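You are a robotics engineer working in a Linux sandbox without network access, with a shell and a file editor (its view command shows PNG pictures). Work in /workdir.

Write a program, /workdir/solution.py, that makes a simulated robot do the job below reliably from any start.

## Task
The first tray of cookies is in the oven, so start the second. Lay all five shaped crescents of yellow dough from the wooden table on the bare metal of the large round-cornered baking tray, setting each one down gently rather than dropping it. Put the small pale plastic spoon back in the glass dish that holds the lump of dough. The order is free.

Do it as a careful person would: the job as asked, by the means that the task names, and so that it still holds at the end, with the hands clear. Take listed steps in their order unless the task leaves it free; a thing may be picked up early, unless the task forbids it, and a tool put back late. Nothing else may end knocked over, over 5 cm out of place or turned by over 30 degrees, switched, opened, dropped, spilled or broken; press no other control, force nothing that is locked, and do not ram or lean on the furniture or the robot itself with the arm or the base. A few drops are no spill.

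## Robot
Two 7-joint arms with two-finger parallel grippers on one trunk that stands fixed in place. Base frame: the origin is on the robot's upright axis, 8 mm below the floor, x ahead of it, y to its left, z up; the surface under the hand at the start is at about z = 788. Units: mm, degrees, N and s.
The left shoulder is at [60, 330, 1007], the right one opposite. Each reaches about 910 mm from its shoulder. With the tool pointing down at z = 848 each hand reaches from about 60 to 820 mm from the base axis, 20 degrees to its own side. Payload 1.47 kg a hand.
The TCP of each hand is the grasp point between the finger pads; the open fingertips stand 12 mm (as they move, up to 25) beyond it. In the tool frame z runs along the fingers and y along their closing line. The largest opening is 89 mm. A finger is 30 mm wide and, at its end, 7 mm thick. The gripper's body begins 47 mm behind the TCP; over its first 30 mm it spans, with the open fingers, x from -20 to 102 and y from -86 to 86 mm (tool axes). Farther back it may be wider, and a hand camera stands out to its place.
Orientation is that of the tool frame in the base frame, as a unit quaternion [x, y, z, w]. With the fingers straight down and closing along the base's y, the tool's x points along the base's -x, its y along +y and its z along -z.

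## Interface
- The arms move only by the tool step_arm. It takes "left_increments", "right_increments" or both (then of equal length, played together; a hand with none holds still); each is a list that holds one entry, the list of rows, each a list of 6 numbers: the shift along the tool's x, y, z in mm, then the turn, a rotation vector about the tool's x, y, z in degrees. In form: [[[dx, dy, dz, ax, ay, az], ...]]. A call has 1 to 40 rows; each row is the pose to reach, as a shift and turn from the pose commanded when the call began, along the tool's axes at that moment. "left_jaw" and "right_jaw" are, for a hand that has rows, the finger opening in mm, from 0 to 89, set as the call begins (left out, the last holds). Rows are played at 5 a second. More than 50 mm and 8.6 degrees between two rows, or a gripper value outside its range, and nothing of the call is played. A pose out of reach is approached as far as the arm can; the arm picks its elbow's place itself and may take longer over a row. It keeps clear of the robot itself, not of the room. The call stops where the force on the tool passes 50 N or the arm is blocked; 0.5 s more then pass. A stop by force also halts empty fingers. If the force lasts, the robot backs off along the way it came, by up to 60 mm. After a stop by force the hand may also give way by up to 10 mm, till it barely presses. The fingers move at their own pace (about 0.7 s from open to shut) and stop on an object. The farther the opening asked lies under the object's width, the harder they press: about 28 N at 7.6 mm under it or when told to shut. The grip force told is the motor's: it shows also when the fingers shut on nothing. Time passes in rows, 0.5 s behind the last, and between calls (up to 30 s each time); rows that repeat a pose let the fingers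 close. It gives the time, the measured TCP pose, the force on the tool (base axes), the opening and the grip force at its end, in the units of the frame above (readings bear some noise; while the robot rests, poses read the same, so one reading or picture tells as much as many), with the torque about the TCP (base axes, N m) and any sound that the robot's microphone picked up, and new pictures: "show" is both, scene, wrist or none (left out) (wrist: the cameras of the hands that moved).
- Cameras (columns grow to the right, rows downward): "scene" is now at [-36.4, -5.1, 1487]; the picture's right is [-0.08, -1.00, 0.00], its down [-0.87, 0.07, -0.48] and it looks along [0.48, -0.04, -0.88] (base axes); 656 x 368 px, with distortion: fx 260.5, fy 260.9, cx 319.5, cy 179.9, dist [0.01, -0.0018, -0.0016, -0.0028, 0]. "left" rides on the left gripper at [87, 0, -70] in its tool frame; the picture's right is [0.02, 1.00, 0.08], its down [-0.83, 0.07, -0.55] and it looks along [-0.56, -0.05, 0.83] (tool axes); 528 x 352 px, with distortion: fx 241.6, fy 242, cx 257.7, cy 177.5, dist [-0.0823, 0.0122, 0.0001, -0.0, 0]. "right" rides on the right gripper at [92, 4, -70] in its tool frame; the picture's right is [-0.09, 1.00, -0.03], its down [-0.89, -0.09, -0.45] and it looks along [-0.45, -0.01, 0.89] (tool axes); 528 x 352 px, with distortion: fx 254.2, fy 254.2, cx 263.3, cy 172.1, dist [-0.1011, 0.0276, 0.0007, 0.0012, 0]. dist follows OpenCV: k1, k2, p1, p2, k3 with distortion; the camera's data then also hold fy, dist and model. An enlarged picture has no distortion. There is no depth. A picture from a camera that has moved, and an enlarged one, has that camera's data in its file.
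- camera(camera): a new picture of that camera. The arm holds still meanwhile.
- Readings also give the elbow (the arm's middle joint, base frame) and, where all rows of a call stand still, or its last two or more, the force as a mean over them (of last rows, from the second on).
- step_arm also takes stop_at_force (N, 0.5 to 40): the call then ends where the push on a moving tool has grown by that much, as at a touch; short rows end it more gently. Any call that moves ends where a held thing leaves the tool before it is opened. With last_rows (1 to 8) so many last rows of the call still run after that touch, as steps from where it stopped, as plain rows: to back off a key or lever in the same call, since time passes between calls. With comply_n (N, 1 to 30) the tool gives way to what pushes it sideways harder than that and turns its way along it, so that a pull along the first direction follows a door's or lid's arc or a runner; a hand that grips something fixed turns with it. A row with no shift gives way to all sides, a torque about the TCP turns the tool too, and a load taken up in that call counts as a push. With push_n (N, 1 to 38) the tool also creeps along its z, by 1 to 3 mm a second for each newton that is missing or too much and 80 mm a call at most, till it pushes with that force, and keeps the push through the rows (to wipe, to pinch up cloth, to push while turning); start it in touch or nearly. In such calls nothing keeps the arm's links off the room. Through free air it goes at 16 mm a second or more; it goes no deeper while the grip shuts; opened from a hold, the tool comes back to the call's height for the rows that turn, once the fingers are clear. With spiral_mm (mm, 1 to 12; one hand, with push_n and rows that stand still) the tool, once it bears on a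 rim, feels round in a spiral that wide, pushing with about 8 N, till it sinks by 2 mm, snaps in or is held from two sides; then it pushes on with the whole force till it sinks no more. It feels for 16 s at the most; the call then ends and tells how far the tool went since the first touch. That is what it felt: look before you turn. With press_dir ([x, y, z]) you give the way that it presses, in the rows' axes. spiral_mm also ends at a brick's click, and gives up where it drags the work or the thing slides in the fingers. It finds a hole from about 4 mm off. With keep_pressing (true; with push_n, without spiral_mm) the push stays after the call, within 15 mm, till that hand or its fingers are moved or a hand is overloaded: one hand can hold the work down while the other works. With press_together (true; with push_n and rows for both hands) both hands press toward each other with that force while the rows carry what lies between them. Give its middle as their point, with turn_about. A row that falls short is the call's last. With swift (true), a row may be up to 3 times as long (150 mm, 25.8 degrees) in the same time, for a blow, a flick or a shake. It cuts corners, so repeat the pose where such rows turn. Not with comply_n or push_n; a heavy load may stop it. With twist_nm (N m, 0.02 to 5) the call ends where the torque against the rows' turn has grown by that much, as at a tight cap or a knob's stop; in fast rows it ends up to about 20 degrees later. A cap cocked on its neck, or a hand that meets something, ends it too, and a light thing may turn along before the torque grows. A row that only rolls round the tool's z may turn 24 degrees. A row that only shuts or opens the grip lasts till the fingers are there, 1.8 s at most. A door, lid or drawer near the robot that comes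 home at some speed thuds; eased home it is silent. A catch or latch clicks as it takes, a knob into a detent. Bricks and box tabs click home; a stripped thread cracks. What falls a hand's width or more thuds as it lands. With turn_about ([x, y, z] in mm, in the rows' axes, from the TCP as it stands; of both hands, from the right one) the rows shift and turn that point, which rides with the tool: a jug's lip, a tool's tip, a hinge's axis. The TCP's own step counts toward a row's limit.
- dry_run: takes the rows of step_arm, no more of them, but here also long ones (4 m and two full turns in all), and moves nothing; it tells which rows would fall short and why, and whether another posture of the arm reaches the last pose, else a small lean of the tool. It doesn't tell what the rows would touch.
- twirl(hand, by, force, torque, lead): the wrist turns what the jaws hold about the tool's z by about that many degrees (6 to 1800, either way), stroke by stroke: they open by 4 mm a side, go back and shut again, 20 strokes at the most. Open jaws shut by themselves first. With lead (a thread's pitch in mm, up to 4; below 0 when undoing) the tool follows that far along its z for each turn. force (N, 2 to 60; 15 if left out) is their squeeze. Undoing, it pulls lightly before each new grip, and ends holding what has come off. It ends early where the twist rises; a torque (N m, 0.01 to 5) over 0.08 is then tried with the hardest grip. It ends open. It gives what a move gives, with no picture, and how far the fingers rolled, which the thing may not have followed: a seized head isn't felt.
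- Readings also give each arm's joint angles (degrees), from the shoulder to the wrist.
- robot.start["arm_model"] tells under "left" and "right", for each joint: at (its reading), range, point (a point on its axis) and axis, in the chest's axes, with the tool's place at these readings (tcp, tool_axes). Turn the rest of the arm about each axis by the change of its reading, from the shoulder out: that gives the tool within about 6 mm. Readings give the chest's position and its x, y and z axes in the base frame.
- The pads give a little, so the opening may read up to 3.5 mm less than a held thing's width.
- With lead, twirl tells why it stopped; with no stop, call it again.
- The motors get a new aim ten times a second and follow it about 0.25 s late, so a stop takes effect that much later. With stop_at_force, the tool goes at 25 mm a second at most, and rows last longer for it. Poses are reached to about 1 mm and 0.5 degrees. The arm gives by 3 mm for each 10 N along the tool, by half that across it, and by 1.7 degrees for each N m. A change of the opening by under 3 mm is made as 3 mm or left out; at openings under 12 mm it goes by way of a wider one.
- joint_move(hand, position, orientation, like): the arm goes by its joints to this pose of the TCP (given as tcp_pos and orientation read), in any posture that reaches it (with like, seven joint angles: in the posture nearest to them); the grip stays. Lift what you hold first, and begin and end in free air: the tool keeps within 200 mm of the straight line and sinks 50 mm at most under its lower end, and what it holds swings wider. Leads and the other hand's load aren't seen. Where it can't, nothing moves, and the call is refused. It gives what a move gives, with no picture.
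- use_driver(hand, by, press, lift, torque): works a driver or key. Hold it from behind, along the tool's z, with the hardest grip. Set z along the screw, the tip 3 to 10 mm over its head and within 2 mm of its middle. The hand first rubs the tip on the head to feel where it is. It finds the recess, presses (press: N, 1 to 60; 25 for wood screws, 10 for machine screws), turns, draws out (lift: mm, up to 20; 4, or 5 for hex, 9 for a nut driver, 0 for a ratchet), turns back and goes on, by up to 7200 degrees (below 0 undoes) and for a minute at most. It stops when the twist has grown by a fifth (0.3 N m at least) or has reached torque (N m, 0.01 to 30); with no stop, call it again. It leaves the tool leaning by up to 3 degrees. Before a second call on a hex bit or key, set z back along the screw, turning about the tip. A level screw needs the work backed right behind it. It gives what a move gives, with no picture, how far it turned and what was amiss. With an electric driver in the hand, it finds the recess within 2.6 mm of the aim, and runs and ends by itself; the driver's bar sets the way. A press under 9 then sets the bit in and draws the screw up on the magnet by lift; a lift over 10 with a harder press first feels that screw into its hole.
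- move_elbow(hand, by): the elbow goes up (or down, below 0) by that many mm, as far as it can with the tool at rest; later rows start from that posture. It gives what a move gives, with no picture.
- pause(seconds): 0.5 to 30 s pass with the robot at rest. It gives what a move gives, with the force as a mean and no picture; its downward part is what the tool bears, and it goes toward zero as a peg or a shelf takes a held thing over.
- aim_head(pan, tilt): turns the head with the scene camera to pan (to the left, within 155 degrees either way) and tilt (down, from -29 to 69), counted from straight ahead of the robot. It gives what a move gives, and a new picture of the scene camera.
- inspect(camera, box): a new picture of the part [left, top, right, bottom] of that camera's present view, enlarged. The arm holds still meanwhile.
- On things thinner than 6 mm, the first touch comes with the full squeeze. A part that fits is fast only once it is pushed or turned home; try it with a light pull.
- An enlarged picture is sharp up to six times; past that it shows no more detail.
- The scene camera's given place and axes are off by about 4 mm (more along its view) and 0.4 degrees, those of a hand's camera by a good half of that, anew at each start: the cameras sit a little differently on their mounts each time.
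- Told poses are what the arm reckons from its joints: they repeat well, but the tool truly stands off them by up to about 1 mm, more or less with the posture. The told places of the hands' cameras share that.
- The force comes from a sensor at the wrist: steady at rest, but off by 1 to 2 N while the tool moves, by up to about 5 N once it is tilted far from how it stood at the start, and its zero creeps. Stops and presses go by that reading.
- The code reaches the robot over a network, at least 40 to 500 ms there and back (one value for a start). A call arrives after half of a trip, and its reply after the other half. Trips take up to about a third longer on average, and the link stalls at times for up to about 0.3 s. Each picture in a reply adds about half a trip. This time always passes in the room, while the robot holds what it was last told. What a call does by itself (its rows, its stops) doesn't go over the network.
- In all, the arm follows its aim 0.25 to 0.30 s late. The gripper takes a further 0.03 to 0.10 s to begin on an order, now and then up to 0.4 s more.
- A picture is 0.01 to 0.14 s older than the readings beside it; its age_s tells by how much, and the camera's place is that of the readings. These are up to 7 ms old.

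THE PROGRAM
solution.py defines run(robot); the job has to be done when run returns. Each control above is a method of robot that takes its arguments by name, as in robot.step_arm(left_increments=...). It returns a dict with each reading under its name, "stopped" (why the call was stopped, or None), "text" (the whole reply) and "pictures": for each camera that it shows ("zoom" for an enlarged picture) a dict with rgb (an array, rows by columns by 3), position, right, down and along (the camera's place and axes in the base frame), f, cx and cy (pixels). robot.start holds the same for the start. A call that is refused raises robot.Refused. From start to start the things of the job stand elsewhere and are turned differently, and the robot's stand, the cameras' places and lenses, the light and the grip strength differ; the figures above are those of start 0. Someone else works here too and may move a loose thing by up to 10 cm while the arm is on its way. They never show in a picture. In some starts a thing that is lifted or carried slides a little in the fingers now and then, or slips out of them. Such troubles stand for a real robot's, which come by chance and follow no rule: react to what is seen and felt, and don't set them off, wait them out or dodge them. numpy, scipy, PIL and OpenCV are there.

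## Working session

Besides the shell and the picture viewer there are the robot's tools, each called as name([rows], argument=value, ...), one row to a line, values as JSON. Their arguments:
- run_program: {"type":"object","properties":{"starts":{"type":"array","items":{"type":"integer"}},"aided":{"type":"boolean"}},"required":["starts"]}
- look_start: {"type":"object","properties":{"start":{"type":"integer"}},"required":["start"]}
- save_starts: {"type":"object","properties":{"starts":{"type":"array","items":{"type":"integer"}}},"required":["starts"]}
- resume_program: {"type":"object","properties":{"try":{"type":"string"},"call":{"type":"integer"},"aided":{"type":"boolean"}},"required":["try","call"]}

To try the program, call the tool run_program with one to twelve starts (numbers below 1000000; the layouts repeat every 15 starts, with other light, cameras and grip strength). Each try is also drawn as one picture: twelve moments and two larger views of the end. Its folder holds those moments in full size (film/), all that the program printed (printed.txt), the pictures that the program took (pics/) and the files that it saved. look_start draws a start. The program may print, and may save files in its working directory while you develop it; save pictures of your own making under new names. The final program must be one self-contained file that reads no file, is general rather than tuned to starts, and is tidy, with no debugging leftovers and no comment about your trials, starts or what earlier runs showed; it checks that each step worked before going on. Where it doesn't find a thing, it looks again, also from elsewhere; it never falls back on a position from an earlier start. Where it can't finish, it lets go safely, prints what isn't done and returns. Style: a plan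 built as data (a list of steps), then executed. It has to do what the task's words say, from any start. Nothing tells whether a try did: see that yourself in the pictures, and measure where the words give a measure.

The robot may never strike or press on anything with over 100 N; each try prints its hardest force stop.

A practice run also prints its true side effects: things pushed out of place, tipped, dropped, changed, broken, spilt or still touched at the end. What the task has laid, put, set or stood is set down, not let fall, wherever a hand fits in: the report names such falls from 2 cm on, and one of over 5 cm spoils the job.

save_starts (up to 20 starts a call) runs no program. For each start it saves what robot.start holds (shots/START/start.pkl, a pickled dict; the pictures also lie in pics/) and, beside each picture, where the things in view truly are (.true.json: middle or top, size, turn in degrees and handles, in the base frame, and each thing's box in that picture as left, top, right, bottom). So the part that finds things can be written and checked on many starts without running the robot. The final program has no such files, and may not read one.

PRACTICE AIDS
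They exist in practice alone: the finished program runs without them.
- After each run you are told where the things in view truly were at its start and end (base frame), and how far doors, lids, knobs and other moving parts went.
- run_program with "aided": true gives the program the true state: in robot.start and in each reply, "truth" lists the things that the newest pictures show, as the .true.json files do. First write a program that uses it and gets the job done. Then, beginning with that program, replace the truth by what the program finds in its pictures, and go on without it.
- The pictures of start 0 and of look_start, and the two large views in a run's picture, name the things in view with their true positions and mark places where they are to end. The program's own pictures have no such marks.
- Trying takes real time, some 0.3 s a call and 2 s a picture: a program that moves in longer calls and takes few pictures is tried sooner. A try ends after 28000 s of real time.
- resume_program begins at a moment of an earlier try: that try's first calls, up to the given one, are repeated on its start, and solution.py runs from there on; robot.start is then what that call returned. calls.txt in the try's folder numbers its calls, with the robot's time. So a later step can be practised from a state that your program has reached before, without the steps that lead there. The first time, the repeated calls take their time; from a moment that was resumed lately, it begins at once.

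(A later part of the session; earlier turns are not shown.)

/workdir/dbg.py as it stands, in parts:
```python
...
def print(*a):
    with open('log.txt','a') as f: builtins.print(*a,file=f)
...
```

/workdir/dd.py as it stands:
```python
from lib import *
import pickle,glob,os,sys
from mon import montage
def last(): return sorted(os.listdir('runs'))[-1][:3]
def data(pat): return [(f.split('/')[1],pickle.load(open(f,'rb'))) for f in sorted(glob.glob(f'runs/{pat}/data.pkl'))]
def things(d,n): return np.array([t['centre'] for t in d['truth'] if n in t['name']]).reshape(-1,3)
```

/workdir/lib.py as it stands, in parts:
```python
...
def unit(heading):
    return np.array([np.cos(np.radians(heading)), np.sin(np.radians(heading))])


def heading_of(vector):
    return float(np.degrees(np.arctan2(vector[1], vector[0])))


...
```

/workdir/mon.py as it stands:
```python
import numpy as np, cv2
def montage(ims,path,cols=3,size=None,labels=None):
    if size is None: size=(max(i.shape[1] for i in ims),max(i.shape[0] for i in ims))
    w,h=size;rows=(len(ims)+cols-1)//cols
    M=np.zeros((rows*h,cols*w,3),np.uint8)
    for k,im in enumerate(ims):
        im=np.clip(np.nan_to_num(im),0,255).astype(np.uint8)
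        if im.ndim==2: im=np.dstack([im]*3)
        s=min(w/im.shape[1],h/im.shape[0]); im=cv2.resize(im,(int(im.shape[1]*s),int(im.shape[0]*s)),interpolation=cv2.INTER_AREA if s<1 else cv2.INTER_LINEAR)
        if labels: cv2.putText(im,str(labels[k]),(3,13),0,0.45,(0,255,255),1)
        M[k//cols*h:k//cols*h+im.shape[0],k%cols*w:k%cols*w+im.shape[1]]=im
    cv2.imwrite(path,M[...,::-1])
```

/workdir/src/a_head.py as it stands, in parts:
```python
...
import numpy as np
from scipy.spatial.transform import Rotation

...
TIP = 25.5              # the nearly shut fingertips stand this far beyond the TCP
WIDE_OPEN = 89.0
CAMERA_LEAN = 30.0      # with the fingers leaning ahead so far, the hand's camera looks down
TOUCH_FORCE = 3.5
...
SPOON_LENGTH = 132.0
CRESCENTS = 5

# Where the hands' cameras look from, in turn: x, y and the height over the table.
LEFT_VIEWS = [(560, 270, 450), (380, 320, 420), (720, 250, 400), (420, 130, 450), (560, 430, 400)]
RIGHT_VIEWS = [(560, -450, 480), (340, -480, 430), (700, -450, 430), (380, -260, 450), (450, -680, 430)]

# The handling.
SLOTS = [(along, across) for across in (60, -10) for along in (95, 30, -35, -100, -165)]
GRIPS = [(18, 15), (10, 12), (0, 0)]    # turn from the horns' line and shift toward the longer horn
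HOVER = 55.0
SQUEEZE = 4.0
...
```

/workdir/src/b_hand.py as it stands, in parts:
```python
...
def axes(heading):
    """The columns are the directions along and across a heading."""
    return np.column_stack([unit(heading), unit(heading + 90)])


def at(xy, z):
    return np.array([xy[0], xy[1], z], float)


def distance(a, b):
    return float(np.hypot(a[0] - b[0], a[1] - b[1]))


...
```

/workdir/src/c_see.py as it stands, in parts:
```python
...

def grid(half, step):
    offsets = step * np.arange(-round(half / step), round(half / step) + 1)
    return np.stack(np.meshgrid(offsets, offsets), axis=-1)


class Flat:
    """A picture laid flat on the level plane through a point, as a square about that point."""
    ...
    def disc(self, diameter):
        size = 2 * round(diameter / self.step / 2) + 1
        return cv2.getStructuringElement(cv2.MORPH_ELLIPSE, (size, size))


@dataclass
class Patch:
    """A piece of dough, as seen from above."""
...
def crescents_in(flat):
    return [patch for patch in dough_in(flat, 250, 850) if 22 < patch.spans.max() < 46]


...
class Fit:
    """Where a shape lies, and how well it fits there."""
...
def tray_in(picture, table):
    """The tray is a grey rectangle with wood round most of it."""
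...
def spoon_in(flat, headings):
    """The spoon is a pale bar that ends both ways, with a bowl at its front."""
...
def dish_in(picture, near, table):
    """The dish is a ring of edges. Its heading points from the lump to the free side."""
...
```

run_program(starts=[15,20,24,35,43,58,30,22,55,23], aided=true)

```text
start 15: the program ran to its end; ended at 101 s after 67 calls; force stops 0; side effects: none; picture: runs/012_start15/film.png
truly, at the start (base frame, mm): dough crescent middle [520.0, 373.0, 794.0]; round-cornered baking tray middle [607.0, 5.0, 803.0], turned -84.0 degrees; dough crescent middle [541.0, 276.0, 794.0]; dough crescent middle [751.0, 257.0, 794.0]; dough crescent middle [602.0, 291.0, 794.0]; dough crescent middle [359.0, 350.0, 794.0]; plastic spoon middle [332.0, -398.0, 790.0], turned -85.0 degrees; glass dish middle [535.0, -389.0, 810.0], turned -72.0 degrees; dough bit middle [506.0, -369.0, 798.0]; dough bit middle [539.0, -362.0, 797.0]
truly, at the end (base frame, mm): dough crescent middle [520.0, 373.0, 794.0]; round-cornered baking tray middle [607.0, 5.0, 803.0], turned -84.0 degrees; dough crescent middle [705.0, 77.0, 797.0]; dough crescent middle [751.0, 257.0, 794.0]; dough crescent middle [602.0, 291.0, 794.0]; dough crescent middle [359.0, 350.0, 794.0]; plastic spoon middle [332.0, -398.0, 790.0], turned -85.0 degrees; glass dish middle [535.0, -389.0, 810.0], turned -72.0 degrees; dough lump middle [548.0, -410.0, 808.0]; mixer speed slider middle [721.0, -648.0, 942.0], slid to 0.0 (shut 0.0, open 24.0); dough bit middle [506.0, -369.0, 798.0]; dough bit middle [539.0, -362.0, 797.0]; hand mixer middle [692.0, -652.0, 863.0], turned -83.0 degrees
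truly, parts that move: mixer speed slider slides from 0 (shut) to 24 (open) mm: 0 at the start, 0 to 0 on the way, 0 at the end

start 20: the program ran to its end; ended at 100 s after 59 calls; force stops 0; side effects: none; picture: runs/012_start20/film.png
truly, at the start (base frame, mm): dough crescent middle [537.0, 269.0, 777.0]; round-cornered baking tray middle [578.0, -32.0, 787.0], turned -82.0 degrees; dough crescent middle [541.0, 327.0, 777.0]; dough crescent middle [676.0, 320.0, 777.0]; dough crescent middle [743.0, 244.0, 777.0]; dough crescent middle [296.0, 300.0, 777.0]; plastic spoon middle [345.0, -408.0, 773.0], turned 136.0 degrees; glass dish middle [599.0, -432.0, 793.0], turned -44.0 degrees
truly, at the end (base frame, mm): dough crescent middle [534.0, 263.0, 778.0]; round-cornered baking tray middle [578.0, -32.0, 787.0], turned -82.0 degrees; dough crescent middle [541.0, 327.0, 777.0]; dough crescent middle [676.0, 320.0, 777.0]; dough crescent middle [743.0, 244.0, 777.0]; dough crescent middle [296.0, 300.0, 777.0]; plastic spoon middle [345.0, -408.0, 773.0], turned 136.0 degrees; glass dish middle [599.0, -432.0, 793.0], turned -44.0 degrees; dough bit middle [564.0, -429.0, 781.0]; dough lump middle [621.0, -445.0, 791.0]; mixer speed slider middle [713.0, -681.0, 926.0], slid to 0.0 (shut 0.0, open 24.0); dough bit middle [590.0, -407.0, 780.0]; hand mixer middle [684.0, -687.0, 847.0], turned -81.0 degrees
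truly, parts that move: mixer speed slider slides from 0 (shut) to 24 (open) mm: 0 at the start, 0 to 0 on the way, 0 at the end

start 24: the program ran to its end; ended at 100 s after 59 calls; force stops 0; side effects: none; picture: runs/012_start24/film.png
truly, at the start (base frame, mm): dough crescent middle [525.0, 248.0, 788.0]; round-cornered baking tray middle [596.0, -155.0, 797.0], turned -92.0 degrees; dough crescent middle [626.0, 170.0, 788.0]; dough crescent middle [812.0, 116.0, 788.0]; dough crescent middle [666.0, 84.0, 788.0]; dough crescent middle [354.0, 193.0, 788.0]; plastic spoon middle [335.0, -653.0, 784.0], turned 92.0 degrees; glass dish middle [560.0, -520.0, 804.0], turned -101.0 degrees; dough bit middle [545.0, -488.0, 792.0]; dough bit middle [577.0, -499.0, 791.0]
truly, at the end (base frame, mm): dough crescent middle [522.0, 249.0, 789.0]; round-cornered baking tray middle [596.0, -155.0, 797.0], turned -92.0 degrees; dough crescent middle [626.0, 170.0, 788.0]; dough crescent middle [812.0, 116.0, 788.0]; dough crescent middle [666.0, 84.0, 788.0]; dough crescent middle [354.0, 193.0, 788.0]; plastic spoon middle [335.0, -653.0, 784.0], turned 92.0 degrees; glass dish middle [560.0, -520.0, 804.0], turned -101.0 degrees; dough bit middle [545.0, -488.0, 792.0]; dough lump middle [561.0, -545.0, 802.0]; dough bit middle [577.0, -499.0, 791.0]; mixer speed slider middle [612.0, -818.0, 936.0], slid to 0.0 (shut 0.0, open 24.0)
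truly, parts that move: mixer speed slider slides from 0 (shut) to 24 (open) mm: 0 at the start, 0 to 0 on the way, 0 at the end

start 35: the program ran to its end; ended at 107 s after 66 calls; force stops 0; side effects: none; picture: runs/012_start35/film.png
truly, at the start (base frame, mm): dough crescent middle [537.0, 269.0, 777.0]; round-cornered baking tray middle [578.0, -32.0, 787.0], turned -82.0 degrees; dough crescent middle [541.0, 327.0, 777.0]; dough crescent middle [676.0, 320.0, 777.0]; dough crescent middle [743.0, 243.0, 777.0]; dough crescent middle [296.0, 300.0, 777.0]; plastic spoon middle [345.0, -408.0, 773.0], turned 136.0 degrees; glass dish middle [599.0, -433.0, 793.0], turned -44.0 degrees; dough bit middle [590.0, -407.0, 780.0]; dough bit middle [564.0, -429.0, 781.0]; dough lump middle [620.0, -445.0, 791.0]
truly, at the end (base frame, mm): dough crescent middle [675.0, 43.0, 780.0]; round-cornered baking tray middle [578.0, -32.0, 787.0], turned -82.0 degrees; dough crescent middle [541.0, 327.0, 777.0]; dough crescent middle [676.0, 320.0, 777.0]; dough crescent middle [743.0, 243.0, 777.0]; dough crescent middle [296.0, 300.0, 777.0]; plastic spoon middle [345.0, -408.0, 773.0], turned 136.0 degrees; glass dish middle [599.0, -433.0, 793.0], turned -44.0 degrees; dough bit middle [564.0, -429.0, 781.0]; dough lump middle [620.0, -445.0, 791.0]; dough bit middle [590.0, -407.0, 780.0]; mixer speed slider middle [712.0, -681.0, 926.0], slid to 0.0 (shut 0.0, open 24.0); hand mixer middle [684.0, -687.0, 847.0], turned -81.0 degrees
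truly, parts that move: mixer speed slider slides from 0 (shut) to 24 (open) mm: 0 at the start, 0 to 0 on the way, 0 at the end

start 43: the program ran to its end; ended at 107 s after 66 calls; force stops 0; side effects: none; picture: runs/012_start43/film.png
truly, at the start (base frame, mm): dough crescent middle [562.0, 162.0, 793.0]; round-cornered baking tray middle [594.0, -132.0, 802.0], turned -92.0 degrees; dough crescent middle [460.0, 231.0, 793.0]; dough crescent middle [812.0, 135.0, 793.0]; dough crescent middle [764.0, 198.0, 793.0]; dough crescent middle [329.0, 169.0, 793.0]; plastic spoon middle [288.0, -369.0, 789.0], turned -33.0 degrees; glass dish middle [662.0, -554.0, 809.0], turned -57.0 degrees
truly, at the end (base frame, mm): dough crescent middle [562.0, 162.0, 793.0]; round-cornered baking tray middle [594.0, -132.0, 802.0], turned -92.0 degrees; dough crescent middle [632.0, -72.0, 796.0]; dough crescent middle [812.0, 135.0, 793.0]; dough crescent middle [764.0, 198.0, 793.0]; dough crescent middle [329.0, 169.0, 793.0]; plastic spoon middle [288.0, -369.0, 789.0], turned -33.0 degrees; glass dish middle [662.0, -554.0, 809.0], turned -57.0 degrees; dough bit middle [629.0, -543.0, 797.0]; dough bit middle [660.0, -528.0, 796.0]; dough lump middle [680.0, -572.0, 807.0]; mixer speed slider middle [609.0, -795.0, 941.0], slid to 0.0 (shut 0.0, open 24.0)
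truly, parts that move: mixer speed slider slides from 0 (shut) to 24 (open) mm: 0 at the start, 0 to 0 on the way, 0 at the end

start 58: the program ran to its end; ended at 110 s after 66 calls; force stops 0; side effects: none; picture: runs/012_start58/film.png
truly, at the start (base frame, mm): dough crescent middle [562.0, 162.0, 793.0]; round-cornered baking tray middle [594.0, -132.0, 802.0], turned -92.0 degrees; dough crescent middle [460.0, 231.0, 793.0]; dough crescent middle [812.0, 135.0, 793.0]; dough crescent middle [764.0, 198.0, 793.0]; dough crescent middle [329.0, 169.0, 793.0]; plastic spoon middle [288.0, -369.0, 789.0], turned -33.0 degrees; glass dish middle [662.0, -554.0, 809.0], turned -57.0 degrees
truly, at the end (base frame, mm): dough crescent middle [562.0, 162.0, 793.0]; round-cornered baking tray middle [594.0, -132.0, 802.0], turned -92.0 degrees; dough crescent middle [623.0, -72.0, 796.0]; dough crescent middle [812.0, 135.0, 793.0]; dough crescent middle [764.0, 198.0, 793.0]; dough crescent middle [329.0, 169.0, 793.0]; plastic spoon middle [288.0, -369.0, 789.0], turned -33.0 degrees; glass dish middle [662.0, -554.0, 809.0], turned -57.0 degrees; dough bit middle [629.0, -543.0, 797.0]; dough bit middle [660.0, -528.0, 796.0]; dough lump middle [680.0, -572.0, 807.0]

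start 30: the program ran to its end; ended at 122 s after 66 calls; force stops 0; side effects: none; picture: runs/012_start30/film.png
truly, at the start (base frame, mm): dough crescent middle [520.0, 373.0, 794.0]; round-cornered baking tray middle [607.0, 6.0, 803.0], turned -84.0 degrees; dough crescent middle [541.0, 276.0, 794.0]; dough crescent middle [751.0, 257.0, 794.0]; dough crescent middle [601.0, 291.0, 794.0]; dough crescent middle [359.0, 350.0, 794.0]; plastic spoon middle [332.0, -398.0, 790.0], turned -85.0 degrees; glass dish middle [535.0, -388.0, 810.0], turned -72.0 degrees
truly, at the end (base frame, mm): dough crescent middle [520.0, 373.0, 794.0]; round-cornered baking tray middle [607.0, 6.0, 803.0], turned -84.0 degrees; dough crescent middle [711.0, 79.0, 797.0]; dough crescent middle [751.0, 257.0, 794.0]; dough crescent middle [601.0, 291.0, 794.0]; dough crescent middle [359.0, 350.0, 794.0]; plastic spoon middle [332.0, -398.0, 790.0], turned -85.0 degrees; glass dish middle [535.0, -388.0, 810.0], turned -72.0 degrees; mixer speed slider middle [721.0, -647.0, 942.0], slid to 0.0 (shut 0.0, open 24.0); dough lump middle [548.0, -410.0, 808.0]; dough bit middle [506.0, -369.0, 798.0]; dough bit middle [540.0, -362.0, 797.0]; hand mixer middle [692.0, -652.0, 863.0], turned -83.0 degrees
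truly, parts that move: mixer speed slider slides from 0 (shut) to 24 (open) mm: 0 at the start, 0 to 0 on the way, 0 at the end

start 22: the program ran to its end; ended at 108 s after 59 calls; force stops 0; side effects: none; picture: runs/012_start22/film.png
truly, at the start (base frame, mm): dough crescent middle [680.0, 340.0, 790.0]; round-cornered baking tray middle [606.0, -12.0, 799.0], turned 97.0 degrees; dough crescent middle [749.0, 313.0, 790.0]; dough crescent middle [423.0, 295.0, 789.0]; dough crescent middle [578.0, 392.0, 790.0]; dough crescent middle [312.0, 332.0, 790.0]; plastic spoon middle [331.0, -486.0, 786.0], turned -85.0 degrees; glass dish middle [575.0, -383.0, 806.0], turned -87.0 degrees; dough bit middle [553.0, -356.0, 794.0]; dough bit middle [587.0, -358.0, 793.0]; dough lump middle [582.0, -407.0, 804.0]
truly, at the end (base frame, mm): dough crescent middle [680.0, 340.0, 790.0]; round-cornered baking tray middle [606.0, -12.0, 799.0], turned 97.0 degrees; dough crescent middle [749.0, 313.0, 790.0]; dough crescent middle [426.0, 297.0, 791.0]; dough crescent middle [578.0, 392.0, 790.0]; dough crescent middle [312.0, 332.0, 790.0]; plastic spoon middle [331.0, -486.0, 786.0], turned -85.0 degrees; glass dish middle [575.0, -383.0, 806.0], turned -87.0 degrees; dough lump middle [582.0, -407.0, 804.0]; mixer speed slider middle [756.0, -623.0, 938.0], slid to 0.0 (shut 0.0, open 24.0); dough bit middle [553.0, -356.0, 794.0]; dough bit middle [587.0, -358.0, 793.0]; hand mixer middle [728.0, -629.0, 859.0], turned -82.0 degrees
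truly, parts that move: mixer speed slider slides from 0 (shut) to 24 (open) mm: 0 at the start, 0 to 0 on the way, 0 at the end

start 55: the program ran to its end; ended at 110 s after 66 calls; force stops 0; side effects: none; picture: runs/012_start55/film.png
truly, at the start (base frame, mm): dough crescent middle [360.0, 337.0, 794.0]; round-cornered baking tray middle [567.0, 30.0, 803.0], turned 95.0 degrees; dough crescent middle [544.0, 288.0, 794.0]; dough crescent middle [592.0, 338.0, 793.0]; dough crescent middle [733.0, 360.0, 794.0]; dough crescent middle [483.0, 390.0, 794.0]; plastic spoon middle [328.0, -541.0, 790.0], turned -68.0 degrees; glass dish middle [567.0, -366.0, 810.0], turned -66.0 degrees; dough bit middle [536.0, -349.0, 798.0]
truly, at the end (base frame, mm): dough crescent middle [360.0, 337.0, 794.0]; round-cornered baking tray middle [567.0, 30.0, 803.0], turned 95.0 degrees; dough crescent middle [668.0, 102.0, 797.0]; dough crescent middle [592.0, 338.0, 793.0]; dough crescent middle [733.0, 360.0, 794.0]; dough crescent middle [483.0, 390.0, 794.0]; plastic spoon middle [328.0, -541.0, 790.0], turned -68.0 degrees; glass dish middle [567.0, -366.0, 810.0], turned -66.0 degrees; mixer speed slider middle [714.0, -606.0, 942.0], slid to 0.0 (shut 0.0, open 24.0); dough lump middle [582.0, -386.0, 808.0]; dough bit middle [536.0, -349.0, 798.0]; dough bit middle [568.0, -339.0, 797.0]; hand mixer middle [686.0, -612.0, 863.0], turned -79.0 degrees
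truly, parts that move: mixer speed slider slides from 0 (shut) to 24 (open) mm: 0 at the start, 0 to 0 on the way, 0 at the end

start 23: the program ran to its end; ended at 124 s after 66 calls; force stops 0; side effects: none; picture: runs/012_start23/film.png
truly, at the start (base frame, mm): dough crescent middle [467.0, 244.0, 778.0]; round-cornered baking tray middle [637.0, -124.0, 788.0], turned -90.0 degrees; dough crescent middle [585.0, 166.0, 778.0]; dough crescent middle [791.0, 165.0, 778.0]; dough crescent middle [787.0, 216.0, 778.0]; dough crescent middle [445.0, 183.0, 778.0]; plastic spoon middle [400.0, -514.0, 775.0], turned 50.0 degrees; glass dish middle [649.0, -492.0, 794.0], turned 16.0 degrees
truly, at the end (base frame, mm): dough crescent middle [467.0, 244.0, 778.0]; round-cornered baking tray middle [637.0, -124.0, 788.0], turned -90.0 degrees; dough crescent middle [615.0, -65.0, 781.0]; dough crescent middle [791.0, 165.0, 778.0]; dough crescent middle [787.0, 216.0, 778.0]; dough crescent middle [445.0, 183.0, 778.0]; plastic spoon middle [400.0, -514.0, 775.0], turned 50.0 degrees; glass dish middle [649.0, -492.0, 794.0], turned 16.0 degrees; dough bit middle [622.0, -486.0, 782.0]; dough lump middle [671.0, -479.0, 792.0]; dough bit middle [628.0, -520.0, 783.0]; mixer speed slider middle [678.0, -785.0, 927.0], slid to 0.0 (shut 0.0, open 24.0)
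truly, parts that move: mixer speed slider slides from 0 (shut) to 24 (open) mm: 0 at the start, 0 to 0 on the way, 0 at the end
```

```bash
cd /workdir; R=$(ls runs | tail -1 | cut -c1-3); tail -n 30 runs/$R*/log.txt; python - <<'E'
from dd import *
ims=[];lab=[]
for f,D in data(last()+'*'):
    S=[]
    for d in D:
        if d['tag'] and d['tag'][0] in('top','hover'):
            c=np.array(d['tag'][1]);F=Flat(d['p'],c,30,.3);r=np.linalg.norm(F.xy-c[:2],axis=-1)
            S.append((d['tag'][0],tuple(c),np.median(F.yellow[r<6])-np.percentile(F.yellow[(r>20)&(r<28)],70),F))
    w=min([s for s in S if s[0]=='top'],key=lambda s:s[2])[1]
    for s in S:
        if s[1]==w:
            F=s[3];g=np.sqrt(sum(x**2 for x in np.gradient(np.log(F.rgb.mean(2)+8)))+4*sum(x**2 for x in np.gradient(F.yellow)))
            ims+=[F.rgb,g*6000];lab+=[f'{f[9:]} {s[0]} {s[2]:.2f}','']
montage(ims,'v/m0.png',12,(150,150),lab)
E
```

```text
==> runs/012_start20/log.txt <==
 didn't come up with the fingers")
<run_path>.Trouble: the crescent didn't come up with the fingers
 clock: 99.7
left_tcp_pos: [522.7, 280.2, 838.5]
left_orientation: [0.985, -0.175, -0.002, 0.001]
left_wrist_force: [0.2, 0.3, 0.2]
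left_torque: [-0.04, 0.04, 0.01]
left_width: 13.9
left_grasp_force: 0.0
left_joint angles: [52.6, 14.6, -47.4, 127.3, 15.6, 43.9, -25.5]
left_elbow: [157.1, 267.1, 1282.

==> runs/012_start22/log.txt <==
 didn't come up with the fingers")
<run_path>.Trouble: the crescent didn't come up with the fingers
 clock: 107.2
left_tcp_pos: [405.9, 290.6, 851.4]
left_orientation: [0.974, 0.226, 0.0, 0.0]
left_wrist_force: [0.0, 0.0, -0.4]
left_torque: [0.0, 0.0, 0.0]
left_width: 14.1
left_grasp_force: 0.0
left_joint angles: [18.8, -12.8, -12.6, 151.2, -4.1, 41.4, 35.7]
left_elbow: [49.9, 346.0, 1304.0]
right_

==> runs/012_start24/log.txt <==
 didn't come up with the fingers")
<run_path>.Trouble: the crescent didn't come up with the fingers
 clock: 99.8
left_tcp_pos: [507.4, 248.5, 848.3]
left_orientation: [0.988, 0.155, 0.0, -0.002]
left_wrist_force: [-0.3, 0.0, 0.1]
left_torque: [0.01, -0.03, 0.0]
left_width: 14.1
left_grasp_force: 0.1
left_joint angles: [19.3, 7.1, -9.0, 129.7, 1.4, 43.4, 27.3]
left_elbow: [146.0, 308.9, 1291.0]
righ
```

View /workdir/v/m0.png

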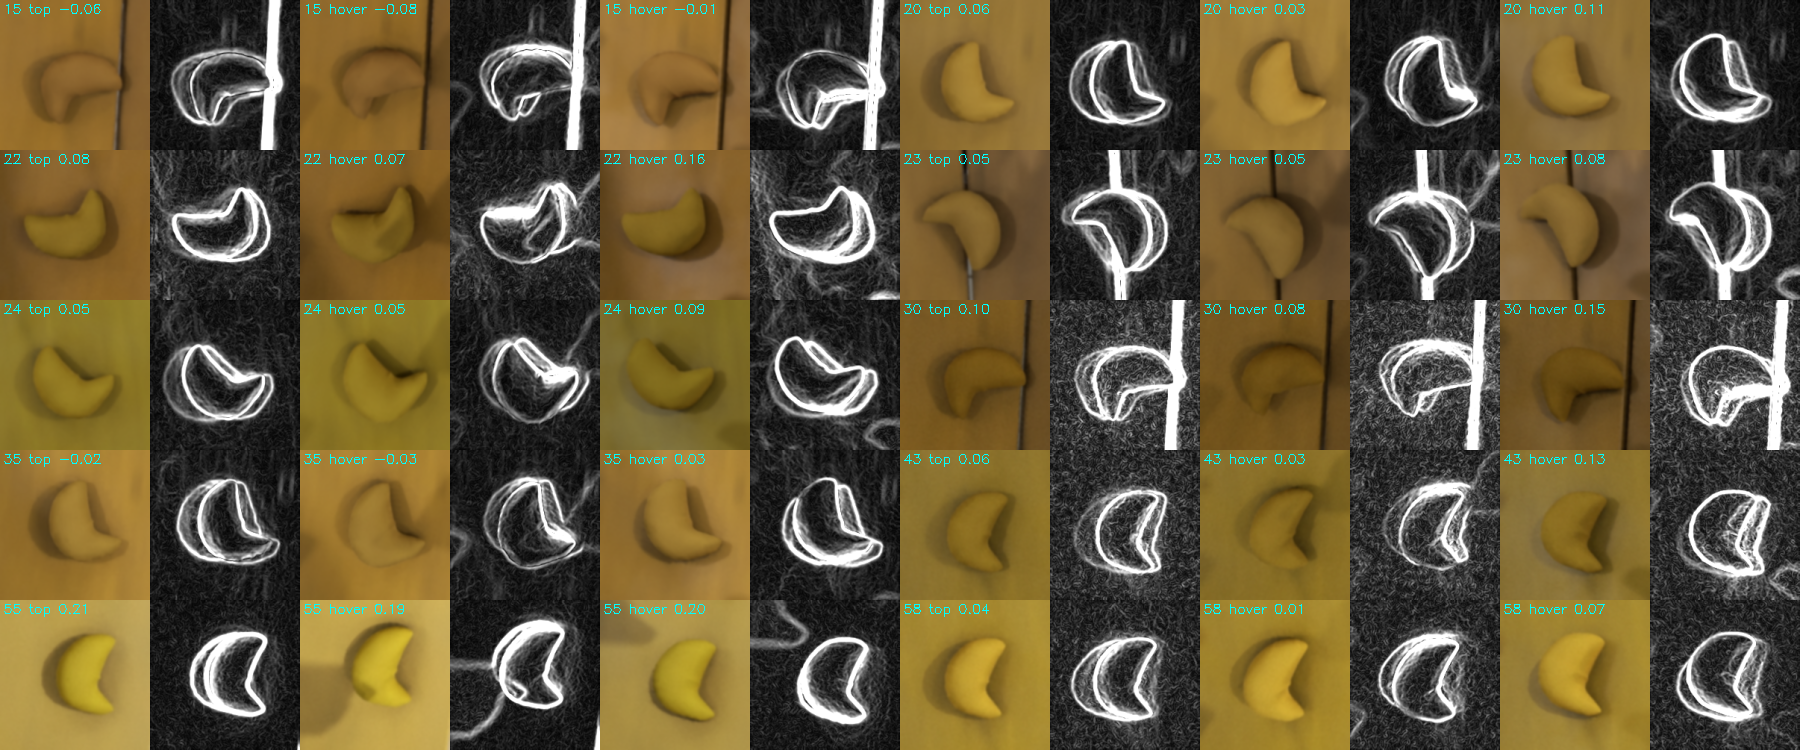

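```bash
cd /workdir; python - <<'E'
from dd import *
im=np.full((420,1000,3),255,np.uint8);k=0
for x in range(-20,21,5):
    for o in (250,750): cv2.line(im,(o+x*12,0),(o+x*12,420),(200,200,200) if x else (0,0,0));cv2.line(im,(0,210+x*12),(1000,210+x*12),(200,200,200) if x else (0,0,0))
for f,D in data('012*'):
    for d in D:
        if d['tag'] and d['tag'][0]=='top':
            c=np.array(d['tag'][1]);F=Flat(d['p'],c,30,.25);r=crescents_in(F)
            if not r or r[0].contrast<.13: continue
            P=r[0];m=np.zeros(F.yellow.shape,np.uint8);ij=np.round((P.points-F.xy[0,0])/F.step).astype(int);m[ij[:,1],ij[:,0]]=1
            C=cv2.findContours(m,0,1)[0][0][:,0]*F.step+F.xy[0,0];Q=(C-P.centre)@axes(P.heading)
            cv2.polylines(im,[(Q*[12,-12]+[250 if P.area<545 else 750,210]).astype(np.int32)],True,(255,0,0),1);print(int(P.area),end=' ')
cv2.imwrite('v/m0.png',im)
E
```

```text
553 554 506 551 538 533 547 566 557 553 560 552 554 551 524 559 556 556 543 545 522 549 545 508 535 551 549 557 548 
```

View /workdir/v/m0.png

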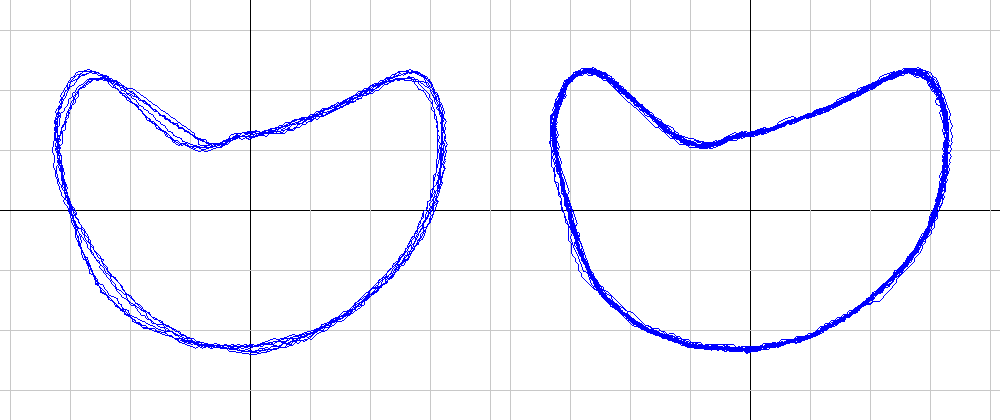

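```bash
cd /workdir; cat > t3.py <<'E'
from dd import *
from scipy.ndimage import gaussian_filter1d, map_coordinates, maximum_filter
from scipy.signal import resample
import time
OUT=resample(np.array([(13.8,11.6),(9,9.7),(3,7.2),(-4,5.4),(-9,8.2),(-13.5,11.6),(-16.2,7),(-15,0),(-12.5,-6.3),(-7,-10.3),(0,-11.5),(7,-9.6),(12.5,-5.2),(15.5,.5),(16.3,7)]),60)
def inward(o):
    t=np.roll(o,-1,0)-np.roll(o,1,0);return t@axes(90).T/np.linalg.norm(t,axis=1,keepdims=True)
def field(F,k,eps):
    cue=np.log(F.rgb[...,:2].mean(2)+8)+k*F.yellow
    g=np.stack(np.gradient(cue,F.step)[::-1],-1)
    return g/np.sqrt((g**2).sum(-1,keepdims=True)+eps**2)
def match(F,E,out,headings):
    pad=int(np.abs(out).max()*1.5/F.step)+2;P=np.pad(np.moveaxis(E,-1,0),((0,0),(pad,pad),(pad,pad)));n=len(E);S=[]
    for h in headings:
        o=out@axes(h).T;s=np.zeros((n,n),np.float32)
        for (c,r),(nx,ny) in zip(np.round(o/F.step).astype(int)+pad,inward(o).astype(np.float32)):
            s+=nx*P[0,r:r+n,c:c+n]+ny*P[1,r:r+n,c:c+n]
        S.append(s/len(o))
    S=np.array(S);b=S.max(0)*(cv2.erode(F.yellow,F.disc(10))>.3);pk=np.argwhere((b==maximum_filter(b,int(36/F.step)))&(b>.1))
    return sorted([Fit(F.xy[r,c],headings[S[:,r,c].argmax()],float(b[r,c])) for r,c in pk],key=lambda f:-f.score)
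if __name__=='__main__':
  DD=data('012*')
  for k,eps,step in[(0,.02,1),(1,.02,1),(2,.02,1),(3,.02,1),(1.5,.01,1),(1.5,.04,1),(1.5,.02,1.3)]:
    res={};t0=time.time()
    for f,D in DD:
        for d in D:
            if d['tag']=='whole': kind='whole';F=Flat(d['p'],at(d['p']['position'],d['z0']+6),330,1.3)
            elif d['tag'] and d['tag'][0]=='tile': kind='tile';F=Flat(d['p'],at(d['tag'][1],d['z0']+6),135,step)
            else: continue
            C=np.array([e['tag'][1] for e in D if e['tag'] and e['tag'][0]=='top'])[:,:2]
            r=match(F,field(F,k,eps),OUT[::2],np.arange(0,360,10));T,N=res.setdefault(kind,([],[]))
            for c in C:
                if abs(c-F.xy.mean((0,1))).max()<len(F.xy)*F.step/2-20: T.append(max([m.score for m in r if distance(m.centre,c)<10],default=0))
            N+=[m.score for m in r if np.hypot(*(C-m.centre).T).min()>20]
    print(k,eps,step,'%.0fs'%(time.time()-t0),*[f'{kind} true {np.sort(T)[[0,1,2,4,25]].round(2)} false {np.sort(N)[[-1,-2,-5,-20]].round(2)}' for kind,(T,N) in res.items()])
E
python t3.py
```

```text
0 0.02 1 4s whole true [0.   0.   0.   0.   0.77] false [0.72 0.68 0.63 0.5 ] tile true [0.62 0.64 0.68 0.72 0.94] false [0.62 0.58 0.56 0.51]
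1 0.02 1 4s whole true [0.   0.   0.5  0.56 0.88] false [0.75 0.73 0.71 0.52] tile true [0.66 0.74 0.82 0.83 0.97] false [0.69 0.61 0.59 0.55]
2 0.02 1 4s whole true [0.   0.56 0.61 0.75 0.93] false [0.8  0.79 0.75 0.58] tile true [0.6  0.77 0.91 0.91 0.98] false [0.72 0.67 0.62 0.59]
3 0.02 1 4s whole true [0.   0.53 0.64 0.87 0.95] false [0.82 0.8  0.78 0.62] tile true [0.59 0.79 0.88 0.95 0.99] false [0.77 0.73 0.66 0.62]
1.5 0.01 1 4s whole true [0.   0.71 0.72 0.78 0.96] false [0.81 0.8  0.79 0.68] tile true [0.67 0.8  0.91 0.92 0.99] false [0.75 0.75 0.72 0.67]
1.5 0.04 1 4s whole true [0.   0.37 0.42 0.46 0.79] false [0.73 0.72 0.69 0.48] tile true [0.51 0.67 0.78 0.8  0.95] false [0.65 0.55 0.53 0.48]
1.5 0.02 1.3 3s whole true [0.   0.56 0.59 0.64 0.91] false [0.78 0.77 0.74 0.56] tile true [0.61 0.74 0.76 0.83 0.97] false [0.7  0.67 0.63 0.57]
```

```bash
cd /workdir; cat > t4.py <<'E'
from t3 import *
def sample(F,E,xy):
    ij=np.float32((xy-F.xy[0,0])/F.step);return cv2.remap(E,ij,None,cv2.INTER_LINEAR)
def snake(F,E,o):
    off=np.arange(-2,2.1,.2)
    for _ in range(3):
        n=inward(o);s=(sample(F,E,o[:,None]+off[:,None]*n[:,None])*n[:,None]).sum(-1)
        sh=off[(gaussian_filter1d(s,2,axis=0,mode='wrap')-.03*off**2).argmax(1)]
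        o=o+gaussian_filter1d(sh[:,None]*n,2,axis=0,mode='wrap')
    return o
def score(F,E,o): return float((sample(F,E,o[None])[0]*inward(o)).sum(-1).mean())
R=[]
for f,D in data('012*'):
    top={}
    for d in D:
        if d['tag'] and d['tag'][0] in('top','hover'):
            kind,c=d['tag'];F=Flat(d['p'],at(c,d['z0']+6),36,.4);E=field(F,1.5,.03)
            if kind=='top': m=match(F,E,OUT,np.arange(0,360,4))[0];o=OUT@axes(m.heading).T+m.centre
            else: t=top[tuple(c)];m=match(F,E,t-t.mean(0),[0])[0];o=t-t.mean(0)+m.centre
            s=snake(F,field(F,1.5,.15),o)
            if kind=='top':top[tuple(c)]=s
            im=cv2.resize(F.rgb,None,fx=2,fy=2)
            for q,col in((o,(255,0,0)),(s,(0,0,255))): cv2.polylines(im,[np.int32((q-F.xy[0,0])/F.step*2+1)],True,col,1)
            R.append((kind,m.score,score(F,E,s),im[60:-60,60:-60],f[9:],m.centre-c[:2]))
ims=[];lab=[]
for kind in('top','hover'):
    r=sorted([x for x in R if x[0]==kind],key=lambda x:x[1]);print(kind,np.round([x[1] for x in r][::8],2),np.round([x[2] for x in r][::8],2),np.abs([x[5] for x in r]).max(0))
    ims+=[x[3] for x in r[:8 if kind=='top' else 16]];lab+=['%s %.2f %.2f'%(x[4],x[1],x[2]) for x in r[:8 if kind=='top' else 16]]
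montage(ims,'v/m0.png',8,(200,200),lab)
E
python t4.py
```

```text
top [0.49 0.84 0.97 0.98 0.99 0.99 0.99] [0.54 0.98 0.99 0.98 0.99 0.99 0.99] [22.  19.2]
hover [0.39 0.87 0.91 0.93 0.94 0.95 0.96 0.96 0.97 0.98 0.98 0.98 0.99] [0.4  0.92 0.98 0.98 0.98 0.97 0.98 0.98 0.99 0.98 0.99 0.99 0.99] [17.2 20.8]
```

View /workdir/v/m0.png

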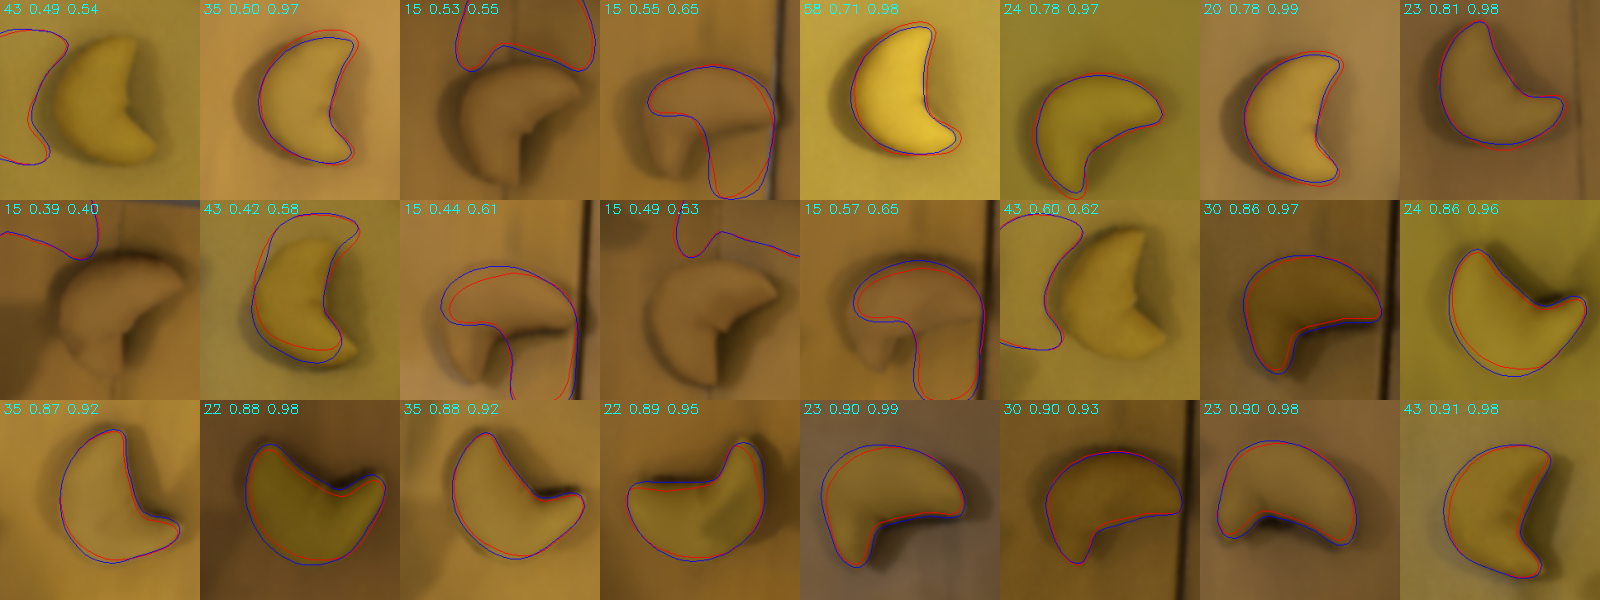

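```bash
cd /workdir; python - <<'E'
s=open('src/a_head.py').read()
s=s.replace('''from scipy.spatial''','''from scipy.ndimage import gaussian_filter1d, maximum_filter
from scipy.signal import resample
from scipy.spatial''')
s=s.replace('''CRESCENTS = 5
''','''CRESCENTS = 5
CRESCENT_WAIST = 6.0    # the height at which a crescent is widest
CRESCENT_OUTLINE = resample(np.array([
    (13.8, 11.6), (9.0, 9.7), (3.0, 7.2), (-4.0, 5.4), (-9.0, 8.2), (-13.5, 11.6), (-16.2, 7.0), (-15.0, 0.0),
    (-12.5, -6.3), (-7.0, -10.3), (0.0, -11.5), (7.0, -9.6), (12.5, -5.2), (15.5, 0.5), (16.3, 7.0)]), 60)
''')
s=s.replace('''GRIPS = [(18, 15), (10, 12), (0, 0)]    # turn from the horns' line and shift toward the longer horn
''','')
s=s.replace('''WIDE_OPEN = 89.0
''','''PAD_WIDTH = 30.0
WIDE_OPEN = 89.0
''')
open('src/a_head.py','w').write(s)

s=open('src/c_see.py').read()
i=s.index('@dataclass\nclass Patch');j=s.index('@dataclass\nclass Fit')
s=s[:i].rstrip('\n')+'''

    def edges(self, weight, faint):
        """Arrows toward what is brighter and, by weight, yellower; of unit length unless the slope is faint."""
        cue = np.log(self.rgb[..., :2].mean(axis=-1) + 8) + weight * self.yellow
        slope = np.stack(np.gradient(cue, self.step)[::-1], axis=-1)
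        return slope / np.sqrt((slope ** 2).sum(axis=-1, keepdims=True) + faint ** 2)

    def sample(self, values, xy):
        return cv2.remap(values, np.float32((xy - self.xy[0, 0]) / self.step), None, cv2.INTER_LINEAR)

    def patches(self, level, least_area, most_area):
        """The places covered by each patch of such a size that is yellower than level."""
        mask = cv2.morphologyEx(np.uint8(self.yellow > level), cv2.MORPH_OPEN, self.disc(6))
        _, labels, stats, _ = cv2.connectedComponentsWithStats(mask)
        areas = stats[:, cv2.CC_STAT_AREA] * self.step ** 2
        return [self.xy[labels == label] for label in range(1, len(areas)) if least_area < areas[label] < most_area]


'''+s[j:]
s+='''

def dishes_in(picture, point, table):
    """The rings round all patches of the lump's size."""
    flat = Flat(picture, at(point, table + 30), 400, 2.0)
    lumps = []
    for level in np.arange(0.3, 0.9, 0.03):
        for patch in flat.patches(level, 9000, 17000):
            if all(distance(patch.mean(axis=0), lump) > 40 for lump in lumps):
                lumps.append(patch.mean(axis=0))
    return [dish for lump in lumps if distance((dish := dish_in(picture, lump, table)).centre, lump) < 60]


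def inward(outline):
    """The inward normals of an outline that runs anticlockwise."""
    way = np.roll(outline, -1, axis=0) - np.roll(outline, 1, axis=0)
    return way @ axes(90).T / np.linalg.norm(way, axis=1, keepdims=True)


def match_outline(flat, edges, outline, headings):
    """The places on wood or dough where edges run along an outline, the best first."""
    size, margin = len(edges), int(np.linalg.norm(outline, axis=1).max() / flat.step) + 1
    padded = np.pad(np.moveaxis(edges, -1, 0), ((0, 0), (margin, margin), (margin, margin)))
    scores = np.zeros((len(headings), size, size), np.float32)
    for score, heading in zip(scores, headings):
        turned = outline @ axes(heading).T
        for (column, row), normal in zip(np.rint(turned / flat.step).astype(int) + margin, np.float32(inward(turned))):
            window = padded[:, row:row + size, column:column + size]
            score += normal[0] * window[0] + normal[1] * window[1]
    best = scores.max(axis=0) / len(outline) * (cv2.erode(flat.yellow, flat.disc(10)) > 0.3)
    peaks = np.argwhere((best == maximum_filter(best, int(36 / flat.step))) & (best > 0))
    fits = [Fit(flat.xy[row, column], headings[scores[:, row, column].argmax()], best[row, column])
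            for row, column in peaks]
    return sorted(fits, key=lambda fit: -fit.score)


def likely_crescents(picture, point, table):
    """The places in a whole picture that are worth a closer look, the likeliest first."""
    flat = Flat(picture, at(point, table + CRESCENT_WAIST), 360, 1.3)
    fits = [fit for weight in YELLOW_WEIGHTS
            for fit in match_outline(flat, flat.edges(weight, 0.01), CRESCENT_OUTLINE[::2], np.arange(0, 360, 10))]
    places = []
    for fit in sorted(fits, key=lambda fit: -fit.score):
        if fit.score > 0.6 and all(distance(fit.centre, place) > 20 for place in places):
            places.append(fit.centre)
    return places


@dataclass
class Crescent:
    outline: np.ndarray
    score: float

    @property
    def centre(self):
        return self.outline.mean(axis=0)

    @property
    def hollow(self):
        """The longer limb's horn, the deepest point between the horns, and the other horn."""
        corners = np.sort(cv2.convexHull(np.float32(self.outline), returnPoints=False)[:, 0])
        first, last = max(zip(corners, np.roll(corners, -1)), key=lambda ends: distance(*self.outline[list(ends)]))
        side = np.roll(self.outline, -first, axis=0)[:(last - first) % len(self.outline) + 1]
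        notch = side[np.argmax(side @ unit(heading_of(side[-1] - side[0]) + 90))]
        short, long = sorted((side[0], side[-1]), key=lambda horn: distance(horn, notch))
        return long, notch, short


def trace_crescent(picture, point, within, outlines, headings):
    """Lay outlines on the edges near a point and let them cling to these. Gives the best, or None."""
    coarse, fine = (Flat(picture, point, within + 24, step) for step in (0.8, 0.4))
    shifts = np.arange(-2, 2.1, 0.2)
    traced = []
    for weight in YELLOW_WEIGHTS:
        rough, strong, faint = coarse.edges(weight, 0.02), fine.edges(weight, 0.15), fine.edges(weight, 0.02)
        for model in outlines:
            model = model - model.mean(axis=0)
            for fit in [fit for fit in match_outline(coarse, rough, model, headings)
                        if distance(fit.centre, point) < within][:1]:
                outline = fit.centre + model @ axes(fit.heading).T
                for _ in range(3):
                    normals = inward(outline)[:, None]
                    pull = (fine.sample(strong, outline[:, None] + shifts[:, None] * normals) * normals).sum(axis=-1)
                    shift = shifts[np.argmax(gaussian_filter1d(pull, 2, axis=0, mode="wrap") - 0.03 * shifts ** 2, axis=1)]
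                    outline = outline + gaussian_filter1d(shift[:, None] * normals[:, 0], 2, axis=0, mode="wrap")
                clinging = (fine.sample(faint, outline[None])[0] * inward(outline)).sum(axis=-1).mean()
                traced.append(Crescent(outline, (fit.score + 2 * clinging) / 3))
    return max(traced, key=lambda crescent: crescent.score, default=None)
'''
s=s.replace('''def grid(half''','''YELLOW_WEIGHTS = (0.0, 1.5)     # in some light the dough is no yellower than the wood


def grid(half''')
open('src/c_see.py','w').write(s)
E
cat src/[a-c]_*.py > lib.py
cat > t4.py <<'E'
from dd import *
import time
R=[];H={}
for f,D in data('012*'):
    top={};C=np.array([e['tag'][1] for e in D if e['tag'] and e['tag'][0]=='top'])[:,:2]
    for d in D:
        t0=time.time()
        if d['tag']=='whole':
            P=likely_crescents(d['p'],d['p']['position'],d['z0']);print(f,''.join('T' if np.hypot(*(C-p).T).min()<12 else '.' for p in P),end=' ')
        if d['tag']=='tray':
            r=tray_in(d['p'],d['z0']);print('tray %d %.2f'%(distance(r.centre,things(d,'tray')[0]),r.score),end=' ')
        if d['tag']=='right':
            A={'truth':sum([e['truth'] for e in D],[])}
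            r=spoon_in(Flat(d['p'],at(d['p']['position'],d['z0']+4),400,2.5),range(0,360,6));print('sp %d %.2f'%(distance(r.centre,things(A,'spoon')[0]),r.score),end=' ')
            r=sorted(dishes_in(d['p'],d['p']['position'],d['z0']),key=lambda f:-f.score);print('dish',*['%d/%.2f'%(distance(k.centre,things(A,'glass')[0]),k.score) for k in r[:2]],end=' | ')
        if d['tag'] and d['tag'][0] in('top','hover'):
            kind,c=d['tag'];pt=at(c,d['z0']+6);F=Flat(d['p'],pt,24,.2)
            if kind=='top': m=top[tuple(c)]=trace_crescent(d['p'],pt,20,[CRESCENT_OUTLINE*s for s in(.93,1,1.07)],np.arange(0,360,5))
            else: m=trace_crescent(d['p'],pt,15,[top[tuple(c)].outline],[0])
            im=F.rgb.copy()
            for q,col in((np.array(m.hollow[:2]),(255,0,0)),(m.outline,(0,0,255))): cv2.polylines(im,[np.int32((q-F.xy[0,0])/F.step+.5)],True,col,1)
            a,n,b=m.hollow;H.setdefault((int(f[9:])%15,round(c[0],-1),kind),[]).append((round(heading_of(a-n)),round(distance(a,n))))
            R.append((kind,m.score,0,im,f[9:],m.centre-c[:2]))
    print()
ims=[];lab=[]
for kind in('top','hover'):
    r=sorted([x for x in R if x[0]==kind],key=lambda x:x[1]);print(kind,np.round([x[1] for x in r][::8],2),np.abs([x[5] for x in r]).max(0))
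    ims+=[x[3] for x in r[:8]];lab+=['%s %.2f'%(x[4],x[1]) for x in r[:8]]
montage(ims,'v/m0.png',8,(200,200),lab)
for k in sorted(H):
    if k[0] in(0,5):print(k,*H[k])
E
python t4.py
```

```text
tray 5 0.36 tray 11 0.25 sp 2 0.85 dish 1/0.31 | sp 5 0.83 dish 2/0.60 380/0.29 | 012_start15 TTT...T...... 
tray 5 0.33 tray 19 0.19 sp 2 0.89 dish 3/0.38 | sp 1 0.85 dish 1/0.42 | 012_start20 TTTTT....... 
tray 4 0.39 tray 36 0.21 sp 211 0.46 dish 4/0.39 | sp 661 0.53 dish 2/0.49 | 012_start22 TTTTT.... 
tray 7 0.34 tray 10 0.19 sp 1 0.89 dish | sp 3 0.86 dish 3/0.63 | 012_start23 TTTTT...... 
tray 2 0.40 tray 8 0.27 sp 4 0.80 dish 7/0.39 | sp 152 0.49 dish 1/0.63 | 012_start24 TTTTT.... 
tray 1 0.33 tray 17 0.26 sp 5 0.83 dish 2/0.51 | sp 4 0.85 dish 3/0.65 | 012_start30 TTTTT............. 
tray 5 0.37 tray 16 0.22 sp 4 0.90 dish 9/0.44 | sp 1 0.87 dish 4/0.67 | 012_start35 TT.TTT....... 
tray 9 0.40 tray 11 0.17 sp 3 0.78 dish 2/0.37 | sp 4 0.76 dish 2/0.56 | 012_start43 TTTT.T....... 
tray 5 0.35 tray 15 0.20 sp 1 0.87 dish 3/0.44 | sp 5 0.85 dish 1/0.41 | 012_start55 TTTTT..... 
tray 11 0.35 tray 6 0.23 sp 3 0.74 dish | sp 2 0.74 dish 4/0.64 | 012_start58 TTTTT........ 
top [0.9  0.97 0.98 0.99 0.99 0.99 0.99] [6.04375006 6.48793849]
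hover [0.86 0.95 0.97 0.97 0.98 0.98 0.98 0.98 0.99 0.99 0.99 0.99 0.99] [6.10463655 5.76166618]
(0, 360.0, 'hover') (-15, 19) (-11, 18) (-13, 18) (-10, 18)
(0, 360.0, 'top') (-11, 18) (-8, 17)
(0, 520.0, 'hover') (-82, 19) (-82, 19) (-82, 19) (-80, 18)
(0, 520.0, 'top') (-80, 18) (-81, 19)
(0, 540.0, 'hover') (-7, 19) (-5, 18) (-6, 18) (-5, 18)
(0, 540.0, 'top') (-4, 18) (-4, 18)
(0, 600.0, 'hover') (-25, 18) (-23, 18) (-24, 18) (-23, 18)
(0, 600.0, 'top') (-23, 18) (-23, 18)
(0, 750.0, 'hover') (-39, 17) (-37, 16) (-37, 16) (-36, 16)
(0, 750.0, 'top') (-36, 16) (-36, 16)
(5, 300.0, 'hover') (-101, 17) (-102, 19) (-102, 18) (-101, 18)
(5, 300.0, 'top') (-102, 19) (-101, 18)
(5, 540.0, 'hover') (161, 18) (156, 19) (-127, 17) (-127, 19) (161, 19) (157, 19) (-127, 18) (-127, 18)
(5, 540.0, 'top') (161, 18) (-127, 19) (162, 18) (-127, 19)
(5, 680.0, 'hover') (-71, 16) (-69, 16) (-72, 16) (-70, 16)
(5, 680.0, 'top') (-70, 16) (-70, 16)
(5, 740.0, 'hover') (-128, 19) (-127, 19) (-127, 18) (-128, 18)
(5, 740.0, 'top') (-127, 19) (-126, 18)
```

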